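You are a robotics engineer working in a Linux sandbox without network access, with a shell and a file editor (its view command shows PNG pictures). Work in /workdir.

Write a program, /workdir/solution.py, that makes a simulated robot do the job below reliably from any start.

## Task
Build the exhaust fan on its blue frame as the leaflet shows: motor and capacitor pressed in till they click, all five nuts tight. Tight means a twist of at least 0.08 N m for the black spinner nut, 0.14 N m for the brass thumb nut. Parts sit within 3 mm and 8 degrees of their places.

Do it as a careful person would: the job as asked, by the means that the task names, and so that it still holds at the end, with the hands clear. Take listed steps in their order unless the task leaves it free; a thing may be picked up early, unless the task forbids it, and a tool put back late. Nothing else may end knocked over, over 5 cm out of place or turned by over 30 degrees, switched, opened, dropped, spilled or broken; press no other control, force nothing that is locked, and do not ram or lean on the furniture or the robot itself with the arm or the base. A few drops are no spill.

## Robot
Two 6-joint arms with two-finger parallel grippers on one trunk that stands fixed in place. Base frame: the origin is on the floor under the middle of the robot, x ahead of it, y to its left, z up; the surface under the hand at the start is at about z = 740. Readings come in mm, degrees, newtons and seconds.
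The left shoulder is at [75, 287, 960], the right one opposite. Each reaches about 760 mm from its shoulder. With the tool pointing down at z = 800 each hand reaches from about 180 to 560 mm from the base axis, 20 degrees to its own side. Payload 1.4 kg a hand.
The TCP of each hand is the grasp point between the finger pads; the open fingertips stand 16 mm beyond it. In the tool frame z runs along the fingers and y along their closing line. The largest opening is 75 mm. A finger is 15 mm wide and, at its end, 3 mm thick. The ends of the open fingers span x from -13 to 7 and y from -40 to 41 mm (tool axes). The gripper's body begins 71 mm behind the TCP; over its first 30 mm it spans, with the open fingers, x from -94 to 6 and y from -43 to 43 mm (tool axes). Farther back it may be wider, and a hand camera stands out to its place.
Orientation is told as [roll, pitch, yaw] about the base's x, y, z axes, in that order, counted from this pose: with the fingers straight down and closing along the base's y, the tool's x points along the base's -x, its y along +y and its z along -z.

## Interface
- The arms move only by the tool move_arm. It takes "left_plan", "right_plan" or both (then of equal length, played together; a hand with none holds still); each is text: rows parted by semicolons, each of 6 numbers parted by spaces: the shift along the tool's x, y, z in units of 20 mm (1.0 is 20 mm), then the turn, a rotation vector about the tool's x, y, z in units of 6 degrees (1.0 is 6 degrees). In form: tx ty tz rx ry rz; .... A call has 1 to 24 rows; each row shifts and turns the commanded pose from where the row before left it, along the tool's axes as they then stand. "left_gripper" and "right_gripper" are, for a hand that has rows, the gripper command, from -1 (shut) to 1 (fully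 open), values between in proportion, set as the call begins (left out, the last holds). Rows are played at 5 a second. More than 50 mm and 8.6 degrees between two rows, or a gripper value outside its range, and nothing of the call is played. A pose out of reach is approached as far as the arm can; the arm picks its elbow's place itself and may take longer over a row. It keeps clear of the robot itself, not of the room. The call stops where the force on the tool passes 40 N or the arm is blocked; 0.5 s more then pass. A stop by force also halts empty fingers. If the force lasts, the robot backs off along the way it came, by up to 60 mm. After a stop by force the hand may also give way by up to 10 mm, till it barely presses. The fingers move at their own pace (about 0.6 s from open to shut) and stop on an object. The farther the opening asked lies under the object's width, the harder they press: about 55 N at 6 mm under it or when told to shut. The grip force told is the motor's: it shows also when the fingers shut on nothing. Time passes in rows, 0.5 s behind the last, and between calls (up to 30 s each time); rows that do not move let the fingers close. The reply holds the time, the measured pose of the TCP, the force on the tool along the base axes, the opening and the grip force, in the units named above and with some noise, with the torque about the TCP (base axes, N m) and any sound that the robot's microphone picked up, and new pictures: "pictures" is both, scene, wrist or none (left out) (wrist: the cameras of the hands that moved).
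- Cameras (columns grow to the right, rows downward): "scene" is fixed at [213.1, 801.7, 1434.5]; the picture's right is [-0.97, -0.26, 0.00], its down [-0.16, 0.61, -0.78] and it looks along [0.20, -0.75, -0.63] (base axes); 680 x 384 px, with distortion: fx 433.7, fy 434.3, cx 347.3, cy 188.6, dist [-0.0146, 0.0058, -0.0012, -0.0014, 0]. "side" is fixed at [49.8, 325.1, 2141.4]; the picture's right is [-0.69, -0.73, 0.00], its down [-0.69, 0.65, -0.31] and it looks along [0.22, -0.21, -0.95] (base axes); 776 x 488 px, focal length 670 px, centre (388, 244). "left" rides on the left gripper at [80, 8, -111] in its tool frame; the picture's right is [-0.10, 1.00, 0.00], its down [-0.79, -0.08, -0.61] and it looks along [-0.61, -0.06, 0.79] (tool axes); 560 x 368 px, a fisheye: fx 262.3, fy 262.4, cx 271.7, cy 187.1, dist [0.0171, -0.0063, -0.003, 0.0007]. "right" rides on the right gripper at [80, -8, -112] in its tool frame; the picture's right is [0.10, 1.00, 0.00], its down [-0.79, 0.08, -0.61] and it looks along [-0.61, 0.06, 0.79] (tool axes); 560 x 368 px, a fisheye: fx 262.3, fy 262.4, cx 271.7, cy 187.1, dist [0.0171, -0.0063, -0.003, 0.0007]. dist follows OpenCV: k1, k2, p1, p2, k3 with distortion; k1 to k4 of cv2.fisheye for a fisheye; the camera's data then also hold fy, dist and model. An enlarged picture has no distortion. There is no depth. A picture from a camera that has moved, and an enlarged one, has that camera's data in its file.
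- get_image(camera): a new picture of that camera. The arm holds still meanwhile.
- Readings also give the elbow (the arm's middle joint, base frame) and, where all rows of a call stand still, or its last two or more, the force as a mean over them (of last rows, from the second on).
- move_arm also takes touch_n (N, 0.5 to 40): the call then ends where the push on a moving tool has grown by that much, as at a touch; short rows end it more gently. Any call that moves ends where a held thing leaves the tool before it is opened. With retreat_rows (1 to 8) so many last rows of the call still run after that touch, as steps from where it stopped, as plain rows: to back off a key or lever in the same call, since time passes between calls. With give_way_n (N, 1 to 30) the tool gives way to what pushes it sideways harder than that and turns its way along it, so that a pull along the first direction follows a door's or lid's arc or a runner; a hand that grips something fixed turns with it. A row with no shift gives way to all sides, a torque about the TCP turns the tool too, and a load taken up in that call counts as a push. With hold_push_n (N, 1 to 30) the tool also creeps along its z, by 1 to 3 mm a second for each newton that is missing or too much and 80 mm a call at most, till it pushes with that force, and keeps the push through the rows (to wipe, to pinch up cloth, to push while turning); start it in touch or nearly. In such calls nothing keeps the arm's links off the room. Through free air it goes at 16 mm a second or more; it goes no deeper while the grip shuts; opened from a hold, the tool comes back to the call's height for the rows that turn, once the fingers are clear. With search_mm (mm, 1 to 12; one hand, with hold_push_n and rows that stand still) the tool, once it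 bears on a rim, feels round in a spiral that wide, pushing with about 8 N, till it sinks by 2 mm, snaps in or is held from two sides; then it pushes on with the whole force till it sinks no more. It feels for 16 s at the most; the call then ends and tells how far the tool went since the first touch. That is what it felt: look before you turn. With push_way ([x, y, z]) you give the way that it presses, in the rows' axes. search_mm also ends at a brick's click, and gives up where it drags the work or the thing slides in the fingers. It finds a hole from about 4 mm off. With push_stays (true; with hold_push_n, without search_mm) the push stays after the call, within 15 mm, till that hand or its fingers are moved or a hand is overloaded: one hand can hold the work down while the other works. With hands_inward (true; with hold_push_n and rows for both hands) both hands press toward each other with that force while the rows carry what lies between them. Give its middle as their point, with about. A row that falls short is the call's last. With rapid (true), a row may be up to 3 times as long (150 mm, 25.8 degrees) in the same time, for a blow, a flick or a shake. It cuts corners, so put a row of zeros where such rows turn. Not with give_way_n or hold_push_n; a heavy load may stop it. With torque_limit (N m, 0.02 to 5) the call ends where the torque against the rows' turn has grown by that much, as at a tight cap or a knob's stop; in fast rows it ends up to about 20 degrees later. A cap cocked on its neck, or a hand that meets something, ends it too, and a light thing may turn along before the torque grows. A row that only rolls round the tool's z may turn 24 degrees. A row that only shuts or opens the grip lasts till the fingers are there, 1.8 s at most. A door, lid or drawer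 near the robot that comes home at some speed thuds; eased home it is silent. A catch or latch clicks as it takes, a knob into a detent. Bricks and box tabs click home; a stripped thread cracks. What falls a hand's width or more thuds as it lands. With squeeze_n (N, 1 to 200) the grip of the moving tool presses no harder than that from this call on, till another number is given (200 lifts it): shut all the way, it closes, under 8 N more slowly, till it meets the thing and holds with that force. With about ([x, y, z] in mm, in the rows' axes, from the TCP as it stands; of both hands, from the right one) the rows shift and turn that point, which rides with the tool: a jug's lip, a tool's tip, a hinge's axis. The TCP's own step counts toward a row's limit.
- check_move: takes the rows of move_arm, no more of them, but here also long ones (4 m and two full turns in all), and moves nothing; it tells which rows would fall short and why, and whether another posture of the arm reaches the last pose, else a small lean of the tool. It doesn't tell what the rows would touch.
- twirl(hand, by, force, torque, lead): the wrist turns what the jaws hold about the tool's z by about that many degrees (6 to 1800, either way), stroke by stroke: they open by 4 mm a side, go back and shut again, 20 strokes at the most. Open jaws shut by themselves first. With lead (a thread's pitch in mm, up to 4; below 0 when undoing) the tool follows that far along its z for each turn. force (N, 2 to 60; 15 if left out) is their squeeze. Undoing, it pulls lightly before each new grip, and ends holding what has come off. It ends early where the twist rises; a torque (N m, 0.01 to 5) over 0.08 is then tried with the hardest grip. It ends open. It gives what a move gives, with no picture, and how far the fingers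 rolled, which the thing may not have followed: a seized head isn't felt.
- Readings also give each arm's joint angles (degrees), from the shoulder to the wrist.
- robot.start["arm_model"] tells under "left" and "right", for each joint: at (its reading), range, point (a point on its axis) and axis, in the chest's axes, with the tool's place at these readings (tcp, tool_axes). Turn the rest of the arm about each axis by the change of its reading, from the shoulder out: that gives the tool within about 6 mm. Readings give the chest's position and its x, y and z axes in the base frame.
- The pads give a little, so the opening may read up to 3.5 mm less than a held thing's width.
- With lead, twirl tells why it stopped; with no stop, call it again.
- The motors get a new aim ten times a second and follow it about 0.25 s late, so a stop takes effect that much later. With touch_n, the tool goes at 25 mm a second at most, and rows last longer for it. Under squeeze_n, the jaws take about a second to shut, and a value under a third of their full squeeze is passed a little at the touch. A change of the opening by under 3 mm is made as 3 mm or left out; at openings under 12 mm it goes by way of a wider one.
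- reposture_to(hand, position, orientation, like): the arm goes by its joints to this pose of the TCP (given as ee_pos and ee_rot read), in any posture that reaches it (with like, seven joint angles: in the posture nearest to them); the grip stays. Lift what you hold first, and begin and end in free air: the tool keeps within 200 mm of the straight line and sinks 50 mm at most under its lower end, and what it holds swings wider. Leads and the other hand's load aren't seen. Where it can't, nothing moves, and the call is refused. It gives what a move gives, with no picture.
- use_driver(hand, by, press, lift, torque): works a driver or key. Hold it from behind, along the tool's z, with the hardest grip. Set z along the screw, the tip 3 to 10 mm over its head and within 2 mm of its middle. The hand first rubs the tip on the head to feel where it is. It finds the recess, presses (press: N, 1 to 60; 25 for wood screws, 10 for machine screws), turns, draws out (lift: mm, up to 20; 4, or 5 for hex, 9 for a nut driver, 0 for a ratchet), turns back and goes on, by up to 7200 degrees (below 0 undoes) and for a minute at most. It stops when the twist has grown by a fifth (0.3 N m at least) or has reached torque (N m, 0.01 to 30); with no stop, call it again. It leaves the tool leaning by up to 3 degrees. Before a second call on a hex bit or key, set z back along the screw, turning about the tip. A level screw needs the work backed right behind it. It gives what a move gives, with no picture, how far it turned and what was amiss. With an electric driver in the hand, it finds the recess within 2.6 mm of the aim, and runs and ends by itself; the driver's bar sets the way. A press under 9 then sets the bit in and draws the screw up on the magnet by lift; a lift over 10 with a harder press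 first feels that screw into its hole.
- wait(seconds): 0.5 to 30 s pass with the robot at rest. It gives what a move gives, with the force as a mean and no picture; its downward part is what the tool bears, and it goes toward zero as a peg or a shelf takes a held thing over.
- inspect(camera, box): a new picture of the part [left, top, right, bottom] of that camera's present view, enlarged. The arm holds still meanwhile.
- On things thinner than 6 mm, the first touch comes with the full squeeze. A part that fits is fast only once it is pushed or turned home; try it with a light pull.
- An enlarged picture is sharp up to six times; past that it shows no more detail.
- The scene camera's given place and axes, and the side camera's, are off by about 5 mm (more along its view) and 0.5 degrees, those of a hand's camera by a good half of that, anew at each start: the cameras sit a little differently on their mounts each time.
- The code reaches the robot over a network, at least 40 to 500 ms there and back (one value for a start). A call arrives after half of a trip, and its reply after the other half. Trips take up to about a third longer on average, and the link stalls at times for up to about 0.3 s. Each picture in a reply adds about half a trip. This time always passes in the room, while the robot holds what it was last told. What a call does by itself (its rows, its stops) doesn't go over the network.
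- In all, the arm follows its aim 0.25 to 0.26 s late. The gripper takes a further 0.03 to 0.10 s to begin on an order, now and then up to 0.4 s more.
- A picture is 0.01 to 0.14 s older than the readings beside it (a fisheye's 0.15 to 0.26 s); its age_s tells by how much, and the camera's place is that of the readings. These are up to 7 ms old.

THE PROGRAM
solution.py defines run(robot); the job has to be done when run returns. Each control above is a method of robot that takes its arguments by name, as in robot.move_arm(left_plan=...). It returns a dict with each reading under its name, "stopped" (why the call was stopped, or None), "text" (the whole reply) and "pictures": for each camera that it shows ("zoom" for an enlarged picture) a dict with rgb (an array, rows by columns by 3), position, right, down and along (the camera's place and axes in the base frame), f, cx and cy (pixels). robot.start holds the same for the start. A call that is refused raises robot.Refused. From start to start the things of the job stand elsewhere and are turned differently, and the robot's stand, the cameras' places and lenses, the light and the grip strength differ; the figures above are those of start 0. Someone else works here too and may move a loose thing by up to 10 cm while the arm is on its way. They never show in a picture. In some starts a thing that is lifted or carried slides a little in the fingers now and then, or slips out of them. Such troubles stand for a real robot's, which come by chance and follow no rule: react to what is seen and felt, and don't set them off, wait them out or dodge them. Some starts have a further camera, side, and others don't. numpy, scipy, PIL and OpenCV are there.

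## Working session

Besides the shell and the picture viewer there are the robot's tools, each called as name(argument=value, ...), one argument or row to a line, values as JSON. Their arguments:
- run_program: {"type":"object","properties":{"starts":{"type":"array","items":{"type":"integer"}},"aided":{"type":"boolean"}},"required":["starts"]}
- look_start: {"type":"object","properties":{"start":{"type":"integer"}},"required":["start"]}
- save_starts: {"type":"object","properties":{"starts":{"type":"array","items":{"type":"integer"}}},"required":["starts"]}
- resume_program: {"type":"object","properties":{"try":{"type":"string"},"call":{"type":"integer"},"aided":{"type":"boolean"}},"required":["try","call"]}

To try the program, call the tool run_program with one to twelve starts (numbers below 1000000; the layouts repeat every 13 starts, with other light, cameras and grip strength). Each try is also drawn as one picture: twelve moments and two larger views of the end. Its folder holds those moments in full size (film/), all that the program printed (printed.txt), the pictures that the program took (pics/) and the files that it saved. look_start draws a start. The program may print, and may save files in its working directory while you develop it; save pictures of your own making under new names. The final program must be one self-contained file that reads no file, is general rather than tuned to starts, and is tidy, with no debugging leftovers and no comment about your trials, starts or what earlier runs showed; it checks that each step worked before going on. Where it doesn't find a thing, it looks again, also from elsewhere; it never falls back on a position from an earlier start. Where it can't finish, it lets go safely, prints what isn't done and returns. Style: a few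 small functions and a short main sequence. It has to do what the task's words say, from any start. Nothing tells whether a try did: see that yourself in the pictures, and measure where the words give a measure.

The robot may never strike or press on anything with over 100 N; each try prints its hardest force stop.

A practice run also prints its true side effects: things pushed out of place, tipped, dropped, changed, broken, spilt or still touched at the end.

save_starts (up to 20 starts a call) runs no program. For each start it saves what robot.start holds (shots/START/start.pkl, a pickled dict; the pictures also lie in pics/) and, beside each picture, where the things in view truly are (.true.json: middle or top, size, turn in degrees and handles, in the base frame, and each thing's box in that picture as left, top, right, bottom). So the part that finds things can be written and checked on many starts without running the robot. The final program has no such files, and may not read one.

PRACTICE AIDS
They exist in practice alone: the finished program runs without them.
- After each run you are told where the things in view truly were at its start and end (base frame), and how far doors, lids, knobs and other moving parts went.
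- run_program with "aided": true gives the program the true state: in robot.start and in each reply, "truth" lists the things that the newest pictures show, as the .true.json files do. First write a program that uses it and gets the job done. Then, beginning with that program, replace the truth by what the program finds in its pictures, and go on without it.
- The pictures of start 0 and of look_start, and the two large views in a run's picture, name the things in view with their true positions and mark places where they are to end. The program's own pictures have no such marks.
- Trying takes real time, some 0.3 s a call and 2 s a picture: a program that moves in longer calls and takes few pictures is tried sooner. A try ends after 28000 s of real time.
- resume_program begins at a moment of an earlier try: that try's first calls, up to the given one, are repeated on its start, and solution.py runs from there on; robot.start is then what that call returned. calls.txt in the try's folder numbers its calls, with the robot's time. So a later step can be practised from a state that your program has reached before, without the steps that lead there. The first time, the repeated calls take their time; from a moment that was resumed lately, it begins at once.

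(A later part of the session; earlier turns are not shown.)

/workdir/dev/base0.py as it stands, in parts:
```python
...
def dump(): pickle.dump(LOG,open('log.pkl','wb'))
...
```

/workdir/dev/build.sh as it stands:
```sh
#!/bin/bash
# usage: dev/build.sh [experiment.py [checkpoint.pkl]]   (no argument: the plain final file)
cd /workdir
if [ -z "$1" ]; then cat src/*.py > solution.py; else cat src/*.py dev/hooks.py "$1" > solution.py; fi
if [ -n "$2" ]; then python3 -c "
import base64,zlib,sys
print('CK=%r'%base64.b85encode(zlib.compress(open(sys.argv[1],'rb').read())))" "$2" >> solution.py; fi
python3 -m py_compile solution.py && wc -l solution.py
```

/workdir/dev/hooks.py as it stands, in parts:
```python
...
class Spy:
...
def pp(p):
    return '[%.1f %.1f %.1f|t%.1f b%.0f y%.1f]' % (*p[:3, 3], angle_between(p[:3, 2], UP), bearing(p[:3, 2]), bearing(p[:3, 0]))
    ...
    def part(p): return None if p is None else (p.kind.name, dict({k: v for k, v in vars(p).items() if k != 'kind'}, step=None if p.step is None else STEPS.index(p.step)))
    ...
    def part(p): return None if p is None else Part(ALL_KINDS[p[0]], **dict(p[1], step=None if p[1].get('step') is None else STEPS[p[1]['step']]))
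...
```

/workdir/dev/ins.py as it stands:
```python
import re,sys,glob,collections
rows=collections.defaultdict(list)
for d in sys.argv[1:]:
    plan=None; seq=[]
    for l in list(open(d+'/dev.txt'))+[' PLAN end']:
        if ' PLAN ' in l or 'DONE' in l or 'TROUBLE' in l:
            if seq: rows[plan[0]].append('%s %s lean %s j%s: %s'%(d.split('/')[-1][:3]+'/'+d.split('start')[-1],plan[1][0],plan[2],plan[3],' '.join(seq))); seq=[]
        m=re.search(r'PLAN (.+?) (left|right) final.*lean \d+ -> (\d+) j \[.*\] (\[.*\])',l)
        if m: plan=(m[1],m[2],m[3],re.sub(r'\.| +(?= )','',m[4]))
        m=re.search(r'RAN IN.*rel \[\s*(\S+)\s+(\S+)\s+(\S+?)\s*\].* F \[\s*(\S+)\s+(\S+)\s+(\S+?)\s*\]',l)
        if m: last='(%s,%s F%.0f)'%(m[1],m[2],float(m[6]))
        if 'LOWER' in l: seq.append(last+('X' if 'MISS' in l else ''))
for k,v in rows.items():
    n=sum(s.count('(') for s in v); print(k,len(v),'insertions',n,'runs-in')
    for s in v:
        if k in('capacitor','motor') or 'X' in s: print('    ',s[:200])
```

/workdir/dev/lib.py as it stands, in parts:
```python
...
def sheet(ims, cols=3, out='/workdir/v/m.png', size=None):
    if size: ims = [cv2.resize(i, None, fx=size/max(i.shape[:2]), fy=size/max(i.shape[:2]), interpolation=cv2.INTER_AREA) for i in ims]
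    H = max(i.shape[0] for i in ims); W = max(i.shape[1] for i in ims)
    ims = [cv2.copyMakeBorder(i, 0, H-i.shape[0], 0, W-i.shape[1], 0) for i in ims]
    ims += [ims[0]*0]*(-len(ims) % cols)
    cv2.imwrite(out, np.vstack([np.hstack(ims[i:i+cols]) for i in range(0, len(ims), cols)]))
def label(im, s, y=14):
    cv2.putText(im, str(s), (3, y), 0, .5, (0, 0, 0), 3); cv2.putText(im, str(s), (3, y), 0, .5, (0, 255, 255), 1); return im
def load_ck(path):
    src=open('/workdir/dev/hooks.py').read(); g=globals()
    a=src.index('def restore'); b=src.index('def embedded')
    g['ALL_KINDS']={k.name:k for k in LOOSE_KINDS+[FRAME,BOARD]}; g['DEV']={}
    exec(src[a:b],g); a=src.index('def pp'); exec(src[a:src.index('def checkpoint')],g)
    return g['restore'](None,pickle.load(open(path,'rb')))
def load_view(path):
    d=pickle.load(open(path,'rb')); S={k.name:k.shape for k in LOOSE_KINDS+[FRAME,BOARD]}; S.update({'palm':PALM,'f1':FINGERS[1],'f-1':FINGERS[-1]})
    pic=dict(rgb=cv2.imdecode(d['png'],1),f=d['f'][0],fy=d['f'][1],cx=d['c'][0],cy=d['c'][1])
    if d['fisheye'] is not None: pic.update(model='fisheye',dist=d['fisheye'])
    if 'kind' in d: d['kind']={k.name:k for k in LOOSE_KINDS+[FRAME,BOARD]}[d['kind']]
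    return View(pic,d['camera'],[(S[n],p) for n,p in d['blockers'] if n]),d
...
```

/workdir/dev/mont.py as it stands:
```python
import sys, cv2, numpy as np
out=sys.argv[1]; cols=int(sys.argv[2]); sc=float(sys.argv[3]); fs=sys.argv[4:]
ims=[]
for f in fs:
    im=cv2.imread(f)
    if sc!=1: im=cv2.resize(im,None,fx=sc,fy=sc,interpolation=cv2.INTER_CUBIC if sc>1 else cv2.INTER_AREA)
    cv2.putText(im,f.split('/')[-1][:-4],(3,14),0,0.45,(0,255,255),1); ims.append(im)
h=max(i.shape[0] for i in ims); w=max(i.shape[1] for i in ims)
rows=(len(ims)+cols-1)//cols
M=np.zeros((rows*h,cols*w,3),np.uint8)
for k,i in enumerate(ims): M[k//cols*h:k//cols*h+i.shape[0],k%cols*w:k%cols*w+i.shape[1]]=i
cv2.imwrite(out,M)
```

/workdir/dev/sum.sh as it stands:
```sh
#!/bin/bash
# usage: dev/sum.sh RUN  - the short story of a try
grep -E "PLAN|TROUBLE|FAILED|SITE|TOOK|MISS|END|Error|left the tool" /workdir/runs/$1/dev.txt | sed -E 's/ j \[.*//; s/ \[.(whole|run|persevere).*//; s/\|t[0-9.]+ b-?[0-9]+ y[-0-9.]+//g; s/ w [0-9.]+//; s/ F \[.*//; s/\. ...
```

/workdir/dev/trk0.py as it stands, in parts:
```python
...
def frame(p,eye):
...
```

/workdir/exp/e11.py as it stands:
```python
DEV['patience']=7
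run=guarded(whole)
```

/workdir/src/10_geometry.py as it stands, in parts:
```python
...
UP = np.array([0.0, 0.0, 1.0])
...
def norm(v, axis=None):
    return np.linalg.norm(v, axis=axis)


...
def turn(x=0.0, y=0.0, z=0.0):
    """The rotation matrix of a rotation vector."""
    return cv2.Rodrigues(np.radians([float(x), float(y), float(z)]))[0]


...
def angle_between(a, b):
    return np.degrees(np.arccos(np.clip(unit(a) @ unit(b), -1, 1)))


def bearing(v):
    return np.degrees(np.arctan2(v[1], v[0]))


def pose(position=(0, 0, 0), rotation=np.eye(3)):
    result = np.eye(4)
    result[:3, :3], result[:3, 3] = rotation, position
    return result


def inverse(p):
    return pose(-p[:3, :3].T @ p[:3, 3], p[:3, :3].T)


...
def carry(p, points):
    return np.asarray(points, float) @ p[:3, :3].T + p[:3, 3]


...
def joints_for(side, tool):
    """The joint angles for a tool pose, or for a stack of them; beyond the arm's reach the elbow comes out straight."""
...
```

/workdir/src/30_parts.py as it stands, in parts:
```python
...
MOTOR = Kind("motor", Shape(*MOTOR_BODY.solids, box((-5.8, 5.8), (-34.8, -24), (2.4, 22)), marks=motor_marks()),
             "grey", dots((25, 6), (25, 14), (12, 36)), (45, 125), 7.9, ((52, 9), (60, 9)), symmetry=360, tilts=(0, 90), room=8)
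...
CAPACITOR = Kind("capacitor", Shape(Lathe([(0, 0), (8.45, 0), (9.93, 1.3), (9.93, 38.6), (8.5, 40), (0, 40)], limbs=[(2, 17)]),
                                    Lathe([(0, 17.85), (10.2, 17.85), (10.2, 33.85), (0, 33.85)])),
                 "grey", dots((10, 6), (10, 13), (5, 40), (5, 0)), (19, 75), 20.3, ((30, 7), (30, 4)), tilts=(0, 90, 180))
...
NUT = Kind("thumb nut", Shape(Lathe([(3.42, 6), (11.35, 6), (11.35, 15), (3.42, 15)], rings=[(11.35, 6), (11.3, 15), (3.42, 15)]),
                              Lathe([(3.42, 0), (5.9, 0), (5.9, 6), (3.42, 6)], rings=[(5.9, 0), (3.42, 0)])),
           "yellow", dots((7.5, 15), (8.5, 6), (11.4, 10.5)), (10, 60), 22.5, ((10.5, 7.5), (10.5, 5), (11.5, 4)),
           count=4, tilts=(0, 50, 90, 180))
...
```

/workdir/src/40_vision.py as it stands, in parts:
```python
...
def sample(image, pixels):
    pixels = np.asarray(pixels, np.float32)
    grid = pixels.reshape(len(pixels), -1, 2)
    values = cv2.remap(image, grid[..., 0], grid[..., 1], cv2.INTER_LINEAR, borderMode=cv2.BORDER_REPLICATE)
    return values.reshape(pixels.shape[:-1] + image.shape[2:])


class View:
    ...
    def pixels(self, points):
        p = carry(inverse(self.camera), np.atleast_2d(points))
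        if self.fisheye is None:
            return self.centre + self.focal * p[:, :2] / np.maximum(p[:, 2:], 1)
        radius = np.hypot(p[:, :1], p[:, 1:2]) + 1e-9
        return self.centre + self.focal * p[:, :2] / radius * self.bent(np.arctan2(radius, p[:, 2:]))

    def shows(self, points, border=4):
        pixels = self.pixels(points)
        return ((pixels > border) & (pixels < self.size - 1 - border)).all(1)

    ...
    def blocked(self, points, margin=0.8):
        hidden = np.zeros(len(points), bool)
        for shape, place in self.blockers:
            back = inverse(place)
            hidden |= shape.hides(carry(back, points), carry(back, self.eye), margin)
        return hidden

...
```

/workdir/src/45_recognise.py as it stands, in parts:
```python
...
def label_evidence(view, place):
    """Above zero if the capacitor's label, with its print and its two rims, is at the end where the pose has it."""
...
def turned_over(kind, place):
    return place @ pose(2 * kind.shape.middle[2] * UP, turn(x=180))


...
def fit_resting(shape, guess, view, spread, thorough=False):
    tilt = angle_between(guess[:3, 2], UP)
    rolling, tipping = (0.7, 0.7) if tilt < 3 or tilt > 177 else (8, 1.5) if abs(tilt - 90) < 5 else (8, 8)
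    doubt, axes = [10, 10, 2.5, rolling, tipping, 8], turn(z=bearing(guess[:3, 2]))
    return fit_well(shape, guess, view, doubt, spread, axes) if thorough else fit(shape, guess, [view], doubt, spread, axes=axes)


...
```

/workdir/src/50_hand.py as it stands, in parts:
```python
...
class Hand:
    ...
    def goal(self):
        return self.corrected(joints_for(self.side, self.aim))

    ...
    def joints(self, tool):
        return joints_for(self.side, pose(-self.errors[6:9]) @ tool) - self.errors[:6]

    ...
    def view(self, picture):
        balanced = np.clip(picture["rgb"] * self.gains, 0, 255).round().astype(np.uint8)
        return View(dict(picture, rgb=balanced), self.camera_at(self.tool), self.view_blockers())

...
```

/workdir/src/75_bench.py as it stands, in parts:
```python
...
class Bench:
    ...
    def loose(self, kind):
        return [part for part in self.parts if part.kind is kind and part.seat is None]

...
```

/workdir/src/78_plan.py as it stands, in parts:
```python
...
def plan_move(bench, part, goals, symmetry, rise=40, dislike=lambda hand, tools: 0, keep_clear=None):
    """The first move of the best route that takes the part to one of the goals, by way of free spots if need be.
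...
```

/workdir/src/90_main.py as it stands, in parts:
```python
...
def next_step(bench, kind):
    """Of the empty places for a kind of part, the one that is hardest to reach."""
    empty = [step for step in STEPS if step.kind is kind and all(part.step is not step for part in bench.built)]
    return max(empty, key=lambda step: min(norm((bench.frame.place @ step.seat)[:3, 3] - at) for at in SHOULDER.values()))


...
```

```bash
cd /workdir && cat > dev/t18.py <<'E'
exec(open('/workdir/dev/lib.py').read())
def show(b,kind):
    step=next_step(b,kind); part=min(b.loose(kind),key=lambda p:norm(p.middle-b.frame.middle)); goal=b.frame.place@step.seat
    for _ in range(5):
        t=time.time()
        p=plan_move(b,part,[goal],kind.symmetry,rise=step.entry+20,dislike=partial(awkwardness,b,step))
        a,u=part.place@p.grip,p.goal@p.grip
        print('  ',kind.name,p.hand.side,'final' if p.final else 'via',pp(part.place),pp(p.goal),'lean %.0f %.0f'%(angle_between(a[:3,2],-UP),angle_between(u[:3,2],-UP)),p.hand.joints(a).round(),p.hand.joints(u).round(),'%.1fs'%(time.time()-t))
        if p.final: break
        part.place=p.goal
    part.seat,part.step=step.seat,step; part.place=goal
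if __name__=='__main__':
    b=load_ck(_g.glob('runs/042_start11/ck_*_j6.pkl')[0]); show(b,CAPACITOR)
    b=load_ck(_g.glob('runs/042_start4/ck_*_j5.pkl')[0]); show(b,MOTOR)
    b=load_ck(_g.glob('runs/042_start4/ck_*_j5.pkl')[0]); m=b.loose(MOTOR)[0]; m.place=pose((489.3,-63.3,765),turn(z=-29)@m.place[:3,:3]); show(b,MOTOR)
    b=load_ck(_g.glob('runs/042_start0/ck_*_j16.pkl')[0])
    for k in range(4): show(b,NUT)
E
python3 dev/t18.py
```

```text
   capacitor right via [284.8 -323.1 750.0|t89.6 b-28 y35.2] [448.0 -68.0 740.0|t0.0 b0 y80.0] lean 35 55 [-15.  56.  90.  65.   8.  12.] [ 18.  38. 116. -10.  48. -46.] 5.4s
   capacitor right final [448.0 -68.0 740.0|t0.0 b0 y80.0] [310.9 9.1 746.2|t0.1 b-111 y-155.1] lean 0 0 [26. 52. 75. 51.  1. 78.] [ 54.  46.  84.  47.   1. -19.] 0.2s
   motor right via [546.8 -147.2 765.0|t90.2 b-130 y-40.6] [576.0 -178.0 765.2|t90.2 b180 y-90.4] lean 16 16 [ 11.  51.  78.  41.  12. -35.] [12. 50. 81. 33. -0. 16.] 2.7s
   motor right via [576.0 -178.0 765.2|t90.2 b180 y-90.4] [530.0 -178.0 740.0|t0.0 b0 y-130.0] lean 46 45 [ 19.  38. 115. -17. -19.  12.] [-5. 63. 69. 51. 44. 86.] 1.2s
   motor right final [530.0 -178.0 740.0|t0.0 b0 y-130.0] [349.0 -17.8 745.0|t0.0 b0 y-0.0] lean 10 10 [13. 57. 61. 53. -3. 15.] [ 45.  37.  94.  47.   9. -82.] 0.2s
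   motor right via [489.3 -63.3 765.0|t90.2 b-159 y-69.6] [555.8 -125.0 765.2|t90.2 b150 y-120.4] lean 37 37 [15. 46. 97. 21. 33.  6.] [ 16.  41. 110.  -7.   9.  56.] 1.1s
   motor right via [555.8 -125.0 765.2|t90.2 b150 y-120.4] [516.0 -102.0 740.0|t0.0 b0 y-120.0] lean 36 55 [ 30.  53.  78.  35. -34.  57.] [ 3. 72. 58. 59. 54. 81.] 1.1s
   motor right final [516.0 -102.0 740.0|t0.0 b0 y-120.0] [349.0 -17.8 745.0|t0.0 b0 y-0.0] lean 15 15 [22. 54. 66. 45. -4. 15.] [ 43.  37.  95.  47.  14. -84.] 0.2s
   thumb nut right via [208.8 -138.0 740.0|t0.1 b89 y0.0] [340.0 -310.0 740.0|t0.0 b0 y30.0] lean 20 20 [ 35.  36. 120.  41.   9.  23.] [  8.  44. 104.  48. -10. -31.] 2.4s
   thumb nut right final [340.0 -310.0 740.0|t0.0 b0 y30.0] [382.0 -26.1 828.7|t0.2 b66 y131.9] lean 0 0 [  2.  29. 122.  27.   0. -29.] [ 46.  38.  83.  57.   0. -87.] 0.3s
   thumb nut right via [481.6 -210.6 740.0|t0.3 b78 y-0.0] [500.0 120.0 740.0|t0.0 b0 y0.0] lean 45 45 [ -1.  44. 101.  24.  44. -78.] [ 37.  65.  62.  15.  29. -34.] 2.1s
   thumb nut left final [500.0 120.0 740.0|t0.0 b0 y0.0] [400.5 104.6 828.2|t0.2 b66 y171.9] lean 0 0 [-17.  58.  68.  52.  -1. -86.] [-36.  33.  92.  53.  -1.  83.] 0.2s
   thumb nut right final [281.4 -318.0 740.0|t0.2 b109 y0.0] [251.3 -7.6 828.8|t0.2 b66 y171.9] lean 0 0 [-14.  18. 142.  19.   0.  55.] [ 61.  29.  97.  52.   0. -41.] 0.3s
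   thumb nut right via [233.5 -321.9 740.0|t0.1 b19 y0.0] [448.0 -8.0 740.0|t0.0 b0 y10.0] lean 5 5 [-18.  17. 145.  21.   3.  31.] [30. 66. 54. 61.  5. 69.] 2.0s
   thumb nut left final [448.0 -8.0 740.0|t0.0 b0 y10.0] [269.8 123.1 828.4|t0.2 b66 y-128.1] lean 0 0 [-34.  69.  47.  63.  -1. -63.] [-48.  12. 122.  44.  -1.  61.] 0.3s
```

```bash
cd /workdir; dev/build.sh exp/e11.py
```

```text
2255 solution.py
```

run_program(
  starts=[4,11,1,3],
  aided=true,
)

```text
start 4: the program ran to its end; ended at 2201 s after 1058 calls; force stops 0; side effects: none; picture: runs/043_start4/film.png
truly, at the start (base frame, mm): blue exhaust fan frame middle [521.0, -34.0, 791.0], turned -91.0 degrees; yellow shaft collar middle [265.0, -224.0, 746.0], turned -147.0 degrees; small red rotor middle [334.0, -19.0, 755.0], turned -22.0 degrees; cream duct ring middle [392.0, 157.0, 756.0], turned -94.0 degrees; small black guard middle [598.0, 176.0, 759.0], turned -1.0 degrees; long spacer middle [418.0, -185.0, 786.0], turned 90.0 degrees; long spacer middle [418.0, -235.0, 786.0], turned 90.0 degrees; long spacer middle [418.0, -285.0, 786.0], turned 90.0 degrees; long spacer middle [418.0, -335.0, 786.0], turned 90.0 degrees; small grey motor middle [520.0, -200.0, 762.0], turned -42.0 degrees; small round capacitor middle [694.0, -295.0, 750.0], turned -148.0 degrees; black spinner nut middle [638.0, -165.0, 749.0], turned 99.0 degrees; brass thumb nut middle [499.0, -354.0, 747.0], turned -90.0 degrees; brass thumb nut middle [565.0, -284.0, 747.0], turned 91.0 degrees; brass thumb nut middle [285.0, -176.0, 751.0], turned -87.0 degrees; brass thumb nut middle [456.0, -283.0, 750.0], turned 138.0 degrees
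truly, at the end (base frame, mm): blue exhaust fan frame middle [355.0, -26.0, 791.0], turned -91.0 degrees; yellow shaft collar middle [265.0, -224.0, 746.0], turned -147.0 degrees; small red rotor middle [622.0, -378.0, 755.0], turned -147.0 degrees; cream duct ring middle [392.0, 157.0, 756.0], turned -94.0 degrees; small black guard middle [598.0, 176.0, 759.0], turned -1.0 degrees; long spacer middle [418.0, -185.0, 786.0], turned 90.0 degrees; long spacer middle [418.0, -235.0, 786.0], turned 90.0 degrees; long spacer middle [418.0, -285.0, 786.0], turned 90.0 degrees; long spacer middle [418.0, -335.0, 786.0], turned 90.0 degrees; small grey motor middle [350.0, -26.0, 792.0], turned -92.0 degrees; small round capacitor middle [391.0, 161.0, 750.0], turned 29.0 degrees; black spinner nut middle [638.0, -165.0, 749.0], turned 99.0 degrees; brass thumb nut middle [499.0, -354.0, 747.0], turned -90.0 degrees; brass thumb nut middle [565.0, -284.0, 747.0], turned 91.0 degrees; brass thumb nut middle [285.0, -176.0, 751.0], turned -87.0 degrees; brass thumb nut middle [456.0, -283.0, 750.0], turned 138.0 degrees
Stopped, because no grip takes the capacitor to its place. Not done: capacitor, collar, rotor, spinner nut, spacer, spacer, spacer, spacer, duct, guard, thumb nut, thumb nut, thumb nut, thumb nut.
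['#296 the right arm was stopped on its way: stopped in r', '#497 the capacitor could not be brought into reach', '#641 no capacitor was found', '#710 no grip takes the capacitor to its place', '#780 no grip takes the capacitor to its place', '#849 no grip takes the capacitor to its place', '#985 no capacitor was found', '#1056 no grip takes the capacitor to its place']

start 11: the program ran to its end; ended at 3769 s after 1957 calls; force stops 0; side effects: none; picture: runs/043_start11/film.png
truly, at the start (base frame, mm): blue exhaust fan frame middle [471.0, 65.0, 791.0], turned -88.0 degrees; yellow shaft collar middle [250.0, -31.0, 746.0], turned -175.0 degrees; small red rotor middle [268.0, 86.0, 755.0], turned 141.0 degrees; cream duct ring middle [295.0, 302.0, 756.0], turned 99.0 degrees; small black guard middle [511.0, 274.0, 759.0], turned 89.0 degrees; long spacer middle [368.0, -85.0, 786.0], turned 90.0 degrees; long spacer middle [368.0, -135.0, 786.0], turned 90.0 degrees; long spacer middle [368.0, -185.0, 786.0], turned 90.0 degrees; long spacer middle [368.0, -235.0, 786.0], turned 90.0 degrees; small grey motor middle [659.0, -282.0, 762.0], turned -38.0 degrees; small round capacitor middle [316.0, -325.0, 750.0], turned 64.0 degrees; black spinner nut middle [449.0, -133.0, 749.0], turned 55.0 degrees; brass thumb nut middle [258.0, -297.0, 747.0], turned 163.0 degrees; brass thumb nut middle [585.0, 98.0, 747.0], turned -32.0 degrees; brass thumb nut middle [540.0, -200.0, 747.0], turned -141.0 degrees; brass thumb nut middle [597.0, -27.0, 747.0], turned -50.0 degrees
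truly, at the end (base frame, mm): blue exhaust fan frame middle [340.0, 68.0, 791.0], turned -124.0 degrees; yellow shaft collar middle [340.0, 67.0, 791.0], turned 179.0 degrees; small red rotor middle [342.0, 69.0, 812.0], turned -22.0 degrees; cream duct ring middle [340.0, 69.0, 808.0], turned 146.0 degrees; small black guard middle [340.0, 68.0, 844.0], turned 56.0 degrees; long spacer middle [433.0, 85.0, 784.0], turned 24.0 degrees; long spacer middle [358.0, -23.0, 784.0], turned 114.0 degrees; long spacer middle [249.0, 51.0, 784.0], turned 103.0 degrees; long spacer middle [324.0, 160.0, 784.0], turned 120.0 degrees; small grey motor middle [336.0, 71.0, 792.0], turned -124.0 degrees; small round capacitor middle [311.0, 24.0, 766.0], turned -108.0 degrees; black spinner nut middle [340.0, 68.0, 836.0], turned 40.0 degrees; brass thumb nut middle [258.0, -297.0, 747.0], turned 163.0 degrees; brass thumb nut middle [432.0, 85.0, 835.0], turned 68.0 degrees; brass thumb nut middle [540.0, -200.0, 747.0], turned -141.0 degrees; brass thumb nut middle [402.0, 241.0, 747.0], turned -49.0 degrees
Stopped, because the thumb nut does not go in. Not done: thumb nut, thumb nut, thumb nut, thumb nut.
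['#319 the motor is not where it was', '#929 the left arm was stopped on its way: stopped in ro', '#1034 the thumb nut is not seen on its seat', '#1078 the thumb nut is not in its place', '#1307 the thumb nut does not go in', '#1516 the thumb nut does not go in', '#1727 the thumb nut does not go in', '#1938 the thumb nut does not go in']

start 1: the program ran to its end; ended at 2653 s after 1258 calls; force stops 0; side effects: none; picture: runs/043_start1/film.png
truly, at the start (base frame, mm): blue exhaust fan frame middle [456.0, 104.0, 791.0], turned -90.0 degrees; yellow shaft collar middle [309.0, 25.0, 746.0], turned 176.0 degrees; small red rotor middle [286.0, 116.0, 755.0], turned -6.0 degrees; cream duct ring middle [307.0, 321.0, 756.0], turned -90.0 degrees; small black guard middle [508.0, 404.0, 759.0], turned -166.0 degrees; long spacer middle [351.0, -54.0, 786.0], turned 92.0 degrees; long spacer middle [352.0, -104.0, 786.0], turned 92.0 degrees; long spacer middle [354.0, -154.0, 786.0], turned 92.0 degrees; long spacer middle [356.0, -204.0, 786.0], turned 92.0 degrees; small grey motor middle [540.0, 235.0, 762.0], turned -67.0 degrees; small round capacitor middle [556.0, -180.0, 750.0], turned -55.0 degrees; black spinner nut middle [471.0, -207.0, 749.0], turned -49.0 degrees; brass thumb nut middle [434.0, -47.0, 747.0], turned -143.0 degrees; brass thumb nut middle [584.0, 146.0, 747.0], turned 83.0 degrees; brass thumb nut middle [482.0, -99.0, 747.0], turned -166.0 degrees; brass thumb nut middle [631.0, -108.0, 747.0], turned -42.0 degrees
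truly, at the end (base frame, mm): blue exhaust fan frame middle [310.0, 74.0, 791.0], turned 0.0 degrees; yellow shaft collar middle [310.0, 74.0, 791.0], turned 54.0 degrees; small red rotor middle [308.0, 74.0, 812.0], turned 134.0 degrees; cream duct ring middle [310.0, 74.0, 808.0], turned -90.0 degrees; small black guard middle [310.0, 74.0, 844.0], turned 90.0 degrees; long spacer middle [376.0, 9.0, 784.0], turned 91.0 degrees; long spacer middle [375.0, 140.0, 784.0], turned 83.0 degrees; long spacer middle [244.0, 8.0, 784.0], turned 121.0 degrees; long spacer middle [243.0, 140.0, 784.0], turned 104.0 degrees; small grey motor middle [310.0, 69.0, 792.0], turned 1.0 degrees; small round capacitor middle [363.0, 74.0, 766.0], turned -36.0 degrees; black spinner nut middle [310.0, 74.0, 836.0], turned 161.0 degrees; brass thumb nut middle [376.0, 8.0, 835.0], turned 31.0 degrees; brass thumb nut middle [244.0, 8.0, 835.0], turned 81.0 degrees; brass thumb nut middle [375.0, 140.0, 835.0], turned 98.0 degrees; brass thumb nut middle [243.0, 140.0, 835.0], turned -168.0 degrees
The fan is built.
['#437 the capacitor did not stay where it was put']

start 3: the program ran to its end; ended at 1864 s after 1142 calls; force stops 0; side effects: none; picture: runs/043_start3/film.png
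truly, at the start (base frame, mm): blue exhaust fan frame middle [468.0, 115.0, 791.0], turned -90.0 degrees; yellow shaft collar middle [469.0, -168.0, 746.0], turned 163.0 degrees; small red rotor middle [296.0, 157.0, 755.0], turned -65.0 degrees; cream duct ring middle [310.0, 339.0, 756.0], turned -99.0 degrees; small black guard middle [526.0, 355.0, 759.0], turned -175.0 degrees; long spacer middle [373.0, -66.0, 786.0], turned 91.0 degrees; long spacer middle [374.0, -116.0, 786.0], turned 91.0 degrees; long spacer middle [375.0, -166.0, 786.0], turned 91.0 degrees; long spacer middle [375.0, -216.0, 786.0], turned 91.0 degrees; small grey motor middle [481.0, -28.0, 762.0], turned 104.0 degrees; small round capacitor middle [595.0, 200.0, 750.0], turned -161.0 degrees; black spinner nut middle [605.0, -59.0, 749.0], turned -4.0 degrees; brass thumb nut middle [302.0, 39.0, 747.0], turned -55.0 degrees; brass thumb nut middle [533.0, -140.0, 747.0], turned -49.0 degrees; brass thumb nut middle [263.0, -58.0, 755.0], turned -179.0 degrees; brass thumb nut middle [460.0, -124.0, 747.0], turned 1.0 degrees
truly, at the end (base frame, mm): blue exhaust fan frame middle [334.0, 68.0, 791.0], turned 0.0 degrees; yellow shaft collar middle [333.0, 68.0, 791.0], turned 175.0 degrees; small red rotor middle [335.0, 67.0, 812.0], turned -76.0 degrees; cream duct ring middle [333.0, 68.0, 808.0], turned -90.0 degrees; small black guard middle [333.0, 67.0, 844.0], turned -180.0 degrees; long spacer middle [400.0, 3.0, 784.0], turned 80.0 degrees; long spacer middle [399.0, 133.0, 784.0], turned 91.0 degrees; long spacer middle [267.0, 1.0, 784.0], turned 41.0 degrees; long spacer middle [268.0, 134.0, 784.0], turned 72.0 degrees; small grey motor middle [334.0, 63.0,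 792.0], turned 0.0 degrees; small round capacitor middle [387.0, 68.0, 766.0], turned -3.0 degrees; black spinner nut middle [334.0, 68.0, 836.0], turned -64.0 degrees; brass thumb nut middle [227.0, 13.0, 747.0], turned -56.0 degrees; brass thumb nut middle [533.0, -140.0, 747.0], turned -49.0 degrees; brass thumb nut middle [263.0, -58.0, 755.0], turned -179.0 degrees; brass thumb nut middle [460.0, -124.0, 747.0], turned 1.0 degrees
Stopped, because no grip takes the thumb nut to its place. Not done: thumb nut, thumb nut, thumb nut, thumb nut.
['#135 the thumb nut is not where it was', '#915 no grip takes the thumb nut to its place', '#947 no grip takes the thumb nut to its place', '#1012 no grip takes the thumb nut to its place', '#1044 no grip takes the thumb nut to its place', '#1076 no grip takes the thumb nut to its place', '#1108 no grip takes the thumb nut to its place', '#1140 no grip takes the thumb nut to its place']
```

```bash
cd /workdir; dev/sum.sh 043_start4 140 | sed -n '3,32p' | grep -v STOPPED;  grep -E "examine capacitor" runs/043_start4/dev.txt | cut -c1-150 | sed -n '1,24p'
```

```text
 271 #140 PLAN frame right final [514 -23 740] -> [345 -20 740] lean 20 -> 20
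 551 #277 PLAN motor right via [545 -148 764] -> [516 -56 764] lean 16 -> 16
 588 #296 TROUBLE the right arm was stopped on its way: stopped in row 5 (right hand): the held thing left the tool; the commanded pose is n
 748 #363 TOOK STOCK [347 -19 740] lacking []
 748 #363 PLAN motor right final [530 -147 740] -> [347 -19 745] lean 5 -> 5
 804 #393   LOWER MISS rel [-3 -2 13. ] [-0  0  0]
 814 #399   LOWER MISS rel [-2 -2 12] [-0  0  0]
 824 #405   LOWER MISS rel [-2 -2 12] [-0  0  0]
 846 #421 PLAN capacitor right via [698 -294 750] -> [384 150 750] lean 40 -> 40
 900 #455 PLAN capacitor right via [367 190 754] -> [280 -124 740] lean 46 -> 45
 915 #460 PLAN capacitor left via [388 153 751] -> [494 224 740] lean 45 -> 45
 939 #469 PLAN capacitor right via [363 190 748] -> [280 -124 740] lean 46 -> 45
 958 #474 PLAN capacitor left via [388 153 750] -> [494 224 740] lean 45 -> 45
 985 #485 PLAN capacitor left via [362 190 749] -> [502 80 751] lean 14 -> 14
1000 #490 PLAN capacitor left via [386 154 748] -> [494 224 740] lean 45 -> 45
1018 #497 TROUBLE the capacitor could not be brought into reach
1292 #641 TOOK STOCK [347 -19 740] lacking ['capacitor']
1292 #641 TROUBLE no capacitor was found
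1441 #710 TOOK STOCK [347 -19 740] lacking []
1441 #710 TROUBLE no grip takes the capacitor to its place
1599 #780 TOOK STOCK [347 -19 740] lacking []
1599 #780 TROUBLE no grip takes the capacitor to its place
1761 #849 TOOK STOCK [347 -19 740] lacking []
1761 #849 TROUBLE no grip takes the capacitor to its place
2036 #985 TOOK STOCK [347 -19 740] lacking ['capacitor']
2036 #985 TROUBLE no capacitor was found
2192 #1056 TOOK STOCK [347 -18 740] lacking []
2192 #1056 TROUBLE no grip takes the capacitor to its place
2192 #1056 FAILED capacitor [([355.0, -26.0, 791], -91.0, 0)]
  96.2 #57   examine capacitor mark 0.27 [505.3 261.9 750.4|t89.8 b-28 y-77.6] 
  96.2 #58   examine capacitor mark 0.30 [603.7 198.7 750.2|t90.1 b161 y37.2] 
  96.2 #59   examine capacitor mark 0.30 [530.1 156.5 748.7|t89.5 b107 y103.2] 
 118.7 #66   examine capacitor mark 0.46 [452.3 72.6 750.8|t89.8 b87 y101.2] 
 164.7 #81   examine capacitor mark 0.20 [453.8 -241.4 750.2|t89.9 b-89 y-33.4] 
 164.7 #82   examine capacitor mark 0.23 [452.6 -188.9 749.7|t90.0 b93 y33.5] 
 164.7 #83   examine capacitor mark 0.19 [452.7 -273.4 749.5|t89.2 b-87 y-112.9] 
 164.7 #84   examine capacitor mark 0.23 [458.3 -375.3 750.0|t89.7 b-49 y-65.6] 
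 189.6 #91   examine capacitor mark 0.23 [462.6 -330.5 750.3|t89.6 b-24 y-20.1] 
 200.9 #97   examine capacitor mark 0.74 [700.5 -296.9 748.3|t90.0 b124 y31.7] 
 414.5 #221   examine capacitor mark 0.27 [543.1 253.1 750.0|t89.8 b168 y160.0] 
 414.5 #222   examine capacitor mark 0.35 [600.9 198.2 751.3|t89.5 b158 y-171.2] 
 414.5 #223   examine capacitor mark 0.35 [519.3 184.6 749.4|t89.6 b-72 y-75.7] 
 438.8 #232   examine capacitor mark 0.33 [460.4 236.5 750.3|t90.0 b-94 y21.9] 
 488.8 #247   examine capacitor mark 0.18 [437.0 -238.6 740.0|t0.0 b94 y0.0] 
 488.8 #248   examine capacitor mark 0.20 [453.8 -313.8 750.1|t89.8 b94 y61.2] 
 488.8 #249   examine capacitor mark 0.25 [456.9 -374.0 750.2|t90.4 b-42 y84.5] 
 526.1 #265   examine capacitor mark 0.75 [700.3 -295.5 747.7|t90.2 b125 y15.9] 
 613.0 #310   examine capacitor mark 0.26 [504.2 262.1 750.3|t90.3 b-11 y-177.8] 
 613.0 #311   examine capacitor mark 0.33 [604.2 200.5 750.2|t90.2 b170 y-15.5] 
 613.0 #312   examine capacitor mark 0.34 [521.0 176.0 749.7|t90.0 b-61 y-67.7] 
 613.0 #313   examine capacitor mark 0.23 [342.2 28.6 750.4|t89.5 b-122 y-138.3] 
 658.3 #328   examine capacitor mark 0.32 [507.1 -155.7 750.4|t89.3 b23 y12.4] 
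 694.2 #338   examine capacitor mark 0.19 [438.4 -239.9 739.9|t0.1 b-9 y0.0] 
```

```bash
cd /workdir && grep -E "examine capacitor|SET DOWN cap" runs/043_start4/dev.txt | awk '$2>="#421" && length($2)==4 && $2<"#500"' | cut -c1-150; cat dev/t14.py | head -30; python3 dev/mont.py v/m.png 3 0.75 $(ls runs/043_start4/o04[2-9]*_cap*.jpg | sed -n '2p;3p;4p;5p;6p;7p')
```

```text
 861.8 #428   examine capacitor mark 0.66 [703.7 -293.4 749.1|t90.1 b125 y17.4] moved [ 5.8  1.5 -1.1  0.  -0.   0.1]
 866.4 #432   examine capacitor mark 0.54 [704.7 -294.1 749.4|t90.1 b124 y22.3] moved [ 1.  -0.7 -0.9  0.   0.  -0.2]
 866.4 #432   examine capacitor mark 0.54 [704.7 -294.1 749.3|t90.0 b125 y41.6] moved [ 1.  -0.7  4.1  0.1  0.  -0.1]
 866.4 #432   examine capacitor mark 0.50 [704.7 -294.1 749.5|t90.4 b124 y-82.1] moved [ 1.  -0.7 -5.7 -0.5  0.2 -0.2]
 900.8 #455   examine capacitor mark 0.49 [367.2 190.2 754.1|t90.9 b-59 y106.0] moved [ -16.8   39.5    3.9   -0.     1.5 -179. ]
 900.8 #455   examine capacitor mark 0.24 [400.2 161.2 745.2|t90.4 b119 y-39.7] moved [16.2 10.5  0.  -0.3 -0.1 -1.3]
 900.8 #455   examine capacitor mark 0.49 [367.2 190.2 754.1|t90.9 b-59 y97.3] moved [ -16.8   39.5   -1.1    0.2    1.6 -179. ]
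 900.8 #455   SET DOWN capacitor [367.2 190.2 754.1|t90.9 b-59 y97.3] off [ -16.8   39.5    3.8    0.2    1.6 -179. ]
 915.1 #460   examine capacitor mark 0.68 [388.1 153.2 751.1|t89.7 b120 y61.3] moved [ 20.9 -37.    0.4  -0.2  -2.2 179. ]
 934.8 #465   examine capacitor mark 0.81 [386.4 156.3 748.6|t89.5 b120 y77.3] moved [-1.8  3.1 -1.5  0.2  0.1  0. ]
 939.7 #469   examine capacitor mark 0.56 [363.4 190.0 748.7|t90.9 b-56 y116.0] moved [ -23.    33.7   -1.4   -0.4    2.2 -176.1]
 958.8 #474   examine capacitor mark 0.65 [388.9 153.7 750.7|t89.5 b120 y83.2] moved [ 25.5 -36.4  -0.    0.5  -2.2 176. ]
 978.2 #479   examine capacitor mark 0.81 [386.1 156.1 748.6|t89.5 b120 y83.3] moved [-2.8  2.5 -1.4 -0.   0.   0.1]
 985.0 #485   examine capacitor mark 0.59 [362.9 190.5 749.5|t90.9 b-54 y137.5] moved [ -23.2   34.4   -0.5   -1.     1.9 -174. ]
1000.4 #490   examine capacitor mark 0.75 [386.6 154.8 748.5|t89.6 b120 y-169.1] moved [ 23.8 -35.8  -2.2   2.7  -0.6 174.1]
1015.1 #494   examine capacitor mark 0.81 [385.7 155.9 748.6|t89.6 b120 y-171.5] moved [-0.9  1.2 -1.4  0.   0.  -0.2]
1018.5 #497   examine capacitor mark 0.58 [363.5 191.2 748.9|t90.9 b-57 y-178.8] moved [ -22.2   35.3   -1.1   -4.2   -0.3 -176.5]
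exec(open('/workdir/dev/lib.py').read())
import re
run=sys.argv[1]; ims=[]
for l in open('/workdir/runs/%s/dev.txt'%run):
    m=re.search(r'#(\d+)   examine capacitor mark ([\d.]+) \[([-\d.]+) ([-\d.]+) ([-\d.]+)\|t([\d.]+) b(-?\d+)',l)
    if m and float(m[2])>0.5 and (int(m[1])>250):
        c=int(m[1]); r=view_at(run,c,sys.argv[2])
        if r is None: print(c,'no pic'); continue
        v,b,h=r
        g=pose([float(m[i]) for i in (3,4,5)],turn(z=float(m[7]))@turn(y=float(m[6])))
        g,s=fit_resting(CAPACITOR.shape,g,v,8,True); o,s2=fit_resting(CAPACITOR.shape,turned_over(CAPACITOR,g),v,8,True)
        print(c,pp(g),'share %.2f %.2f'%(s,s2),'evidence %.2f %.2f'%(label_evidence(v,g),label_evidence(v,o)),'scale %.1f'%v.scale(g[:3,3]))
        pickle.dump((v.rgb,v.focal,v.centre,v.camera,g,h.tool,h.opening),open('/workdir/v/cap_%s_%d.pkl'%(run,c),'wb'))
```

View /workdir/v/m.png

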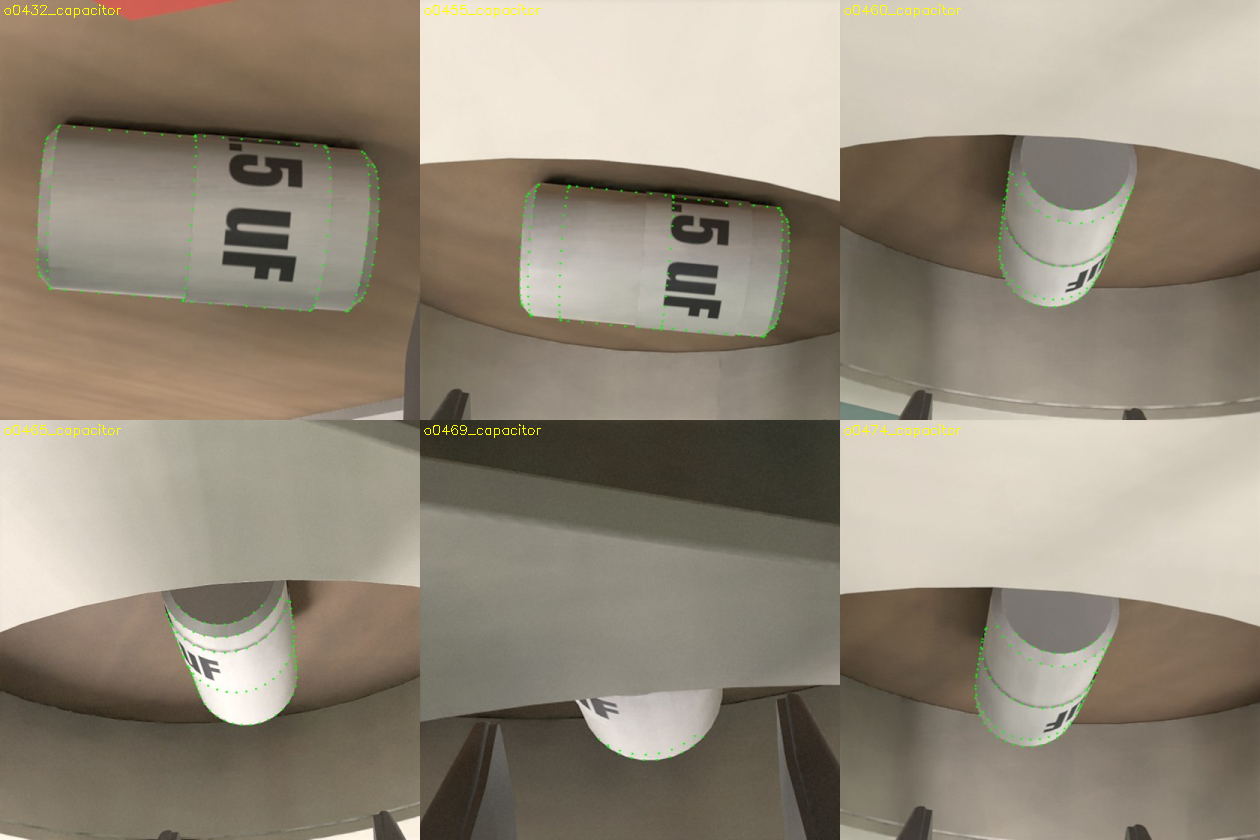

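```bash
cd /workdir && cat > dev/t19.py <<'E'
exec(open('/workdir/dev/lib.py').read())
def parts(view, place):
    heights = np.arange(3, 37.01, 0.25)
    toward = bearing(carry(inverse(place), view.eye))
    angles = np.radians(toward + np.arange(-60, 61, 4))
    points = carry(place, [(10.1 * np.cos(a), 10.1 * np.sin(a), z) for z in heights for a in angles])
    light = sample(view.tones, view.pixels(points).reshape(len(heights), -1, 2))[..., 0]
    light[(view.blocked(points, 1.5) | ~view.shows(points)).reshape(light.shape)] = np.nan
    return light
ims=[]
for f in sorted(_g.glob('runs/04[0-3]*/v*_ex.pkl')):
    d=pickle.load(open(f,'rb'))
    if d['kind']!='capacitor' or len(d['guesses'])>1 or d['result'][1]<0.45: continue
    v,d=load_view(f); p=d['result'][0]
    l=parts(v,p); e=label_evidence(v,p)
    if f[:-8]+'' in [i[0] for i in ims]: continue
    im=cv2.cvtColor(np.nan_to_num(l/np.nanmedian(l)*150,nan=255).clip(0,255).astype(np.uint8)[::-1],cv2.COLOR_GRAY2BGR); im[np.isnan(l)[::-1]]=(255,120,0)
    im=cv2.resize(im,(124,200),interpolation=cv2.INTER_NEAREST); label(im,f[7:9].strip('_')+f[5+9:].replace('/v',' ')[:-7],14); label(im,'%.1f t%.0f'%(e,angle_between(p[:3,2],UP)),195)
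    ims.append((f[:-8],im))
sheet([i[1] for i in ims][:40],10)
E
python3 dev/t19.py
```

```text
(no output)
```

View /workdir/v/m.png

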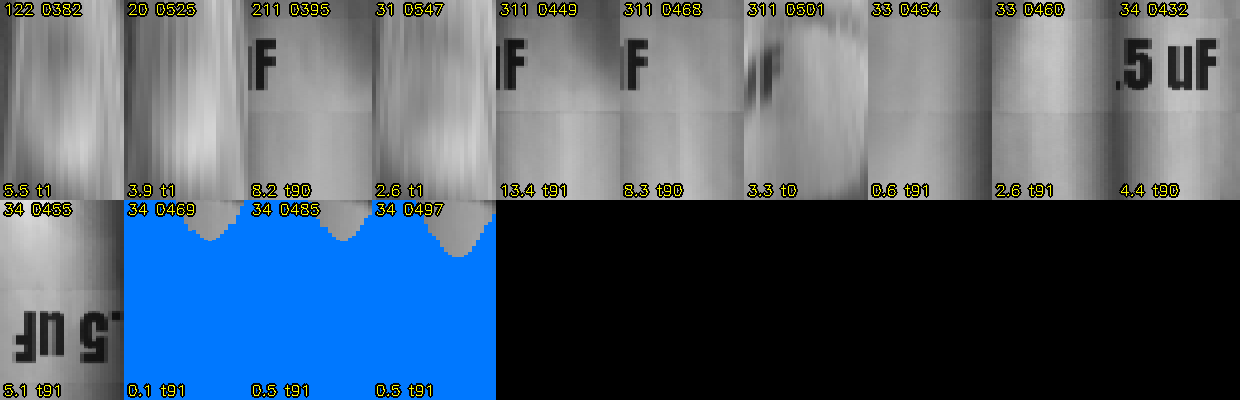

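```bash
cd /workdir && cat > dev/t20.py <<'E'
exec(open('/workdir/dev/lib.py').read())
import re,json
out=[]
for run in sorted(_g.glob('runs/04[0-3]_start*')):
    ck=_g.glob(run+'/ck_*_j4.pkl')
    if not ck: continue
    first=int(ck[0].split('ck_')[1].split('_')[0]); L=pickle.load(open(run+'/log.pkl','rb')); b=load_ck(ck[0]); done=set()
    metas=[(json.load(open(f)),f) for f in _g.glob(run+'/pics/*.json') if 'true' not in f]
    for l in open(run+'/dev.txt'):
        m=re.search(r'#(\d+)   examine capacitor mark ([\d.]+) \[([-\d.]+) ([-\d.]+) ([-\d.]+)\|t([\d.]+) b(-?\d+)',l)
        if not(m and float(m[2])>0.5 and int(m[1])>first) or m[1] in done: continue
        c=int(m[1]); done.add(m[1]); n,k,r,p=L[c-1]; meta=list(p.values())[0]; h=b.hands[int(k['camera']=='right')]
        h.reply=[q[2] for q in L[:c] if h.side+'_ee_pos' in q[2]][-1]; h.angles=joints_for(h.side,h.reading)
        f=[f for d,f in metas if np.allclose(d['position'],meta['position'],atol=0.06) and np.allclose(d['along'],meta['along'],atol=2e-4) and abs(d['f']-meta['f'])<0.1]
        if not f: continue
        v=h.view(dict(meta,rgb=cv2.imread(f[0][:-4]+'png')[...,::-1]))
        g=pose([float(m[i]) for i in (3,4,5)],turn(z=float(m[7]))@turn(y=float(m[6])))
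        g,s=fit_resting(CAPACITOR.shape,g,v,8,True); o,s2=fit_resting(CAPACITOR.shape,turned_over(CAPACITOR,g),v,8,True)
        if max(s,s2)>0.45: out.append((run[6:8]+'/'+run[14:]+' %d'%c,v.rgb,v.focal,v.centre,v.camera,g,o,s,s2,h.tool,h.opening))
pickle.dump(out,open('v/caps.pkl','wb')); print(len(out))
E
python3 dev/t20.py; sed -n '/^class View/,/^def fit/p' src/40_vision.py | head -60
```

```text
160
class View:
    """A picture, the pose of its camera and the (shape, pose) pairs that block the sight."""

    def __init__(self, picture, camera, blockers=()):
        self.rgb, self.camera, self.blockers = picture["rgb"], camera, list(blockers)
        self.focal = np.array([picture["f"], picture.get("fy", picture["f"])])
        self.centre = np.array([picture["cx"], picture["cy"]])
        self.fisheye = picture["dist"] if picture.get("model") == "fisheye" else None
        self.size = np.array(self.rgb.shape[1::-1])
        self.tones = cv2.GaussianBlur(self.rgb.astype(np.float32) @ LIGHT_AND_HUES.T, (0, 0), 1.0)

    @cached_property
    def colours(self):
        return colour_masks(self.rgb)

    @property
    def eye(self):
        return self.camera[:3, 3]

    def bent(self, angle):
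        return angle * (1 + sum(k * angle ** (2 * i + 2) for i, k in enumerate(self.fisheye)))

    def pixels(self, points):
        p = carry(inverse(self.camera), np.atleast_2d(points))
        if self.fisheye is None:
            return self.centre + self.focal * p[:, :2] / np.maximum(p[:, 2:], 1)
        radius = np.hypot(p[:, :1], p[:, 1:2]) + 1e-9
        return self.centre + self.focal * p[:, :2] / radius * self.bent(np.arctan2(radius, p[:, 2:]))

    def shows(self, points, border=4):
        pixels = self.pixels(points)
        return ((pixels > border) & (pixels < self.size - 1 - border)).all(1)

    def scale(self, point):
        """Pixels to the mm at a point."""
        return self.focal[0] / norm(point - self.eye)

    def blocked(self, points, margin=0.8):
        hidden = np.zeros(len(points), bool)
        for shape, place in self.blockers:
            back = inverse(place)
            hidden |= shape.hides(carry(back, points), carry(back, self.eye), margin)
        return hidden

    def edges_of(self, shape, place):
        """The shape's edge samples that are in sight, in its own axes."""
        eye = carry(inverse(place), self.eye)
        edges = shape.edges(eye)
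        edges = edges[self.shows(carry(place, edges[:, :3]))]
        edges = edges[~shape.hides(edges[:, :3], eye, -0.08)]
        return edges[~self.blocked(carry(place, edges[:, :3]))]

    def across(self, edges):
        """Where edge samples fall in the picture, and the directions across them."""
        pixels = self.pixels(edges[:, :3])
        along = self.pixels(edges[:, :3] + 0.1 * edges[:, 3:]) - pixels
        return pixels, along[:, ::-1] * [1, -1] / (norm(along, 1)[:, None] + 1e-9)

    def nearest_steps(self, pixels, normals, spread):
        """For each pixel: how far along its normal the likeliest step in tone lies, and how clear it is."""
```

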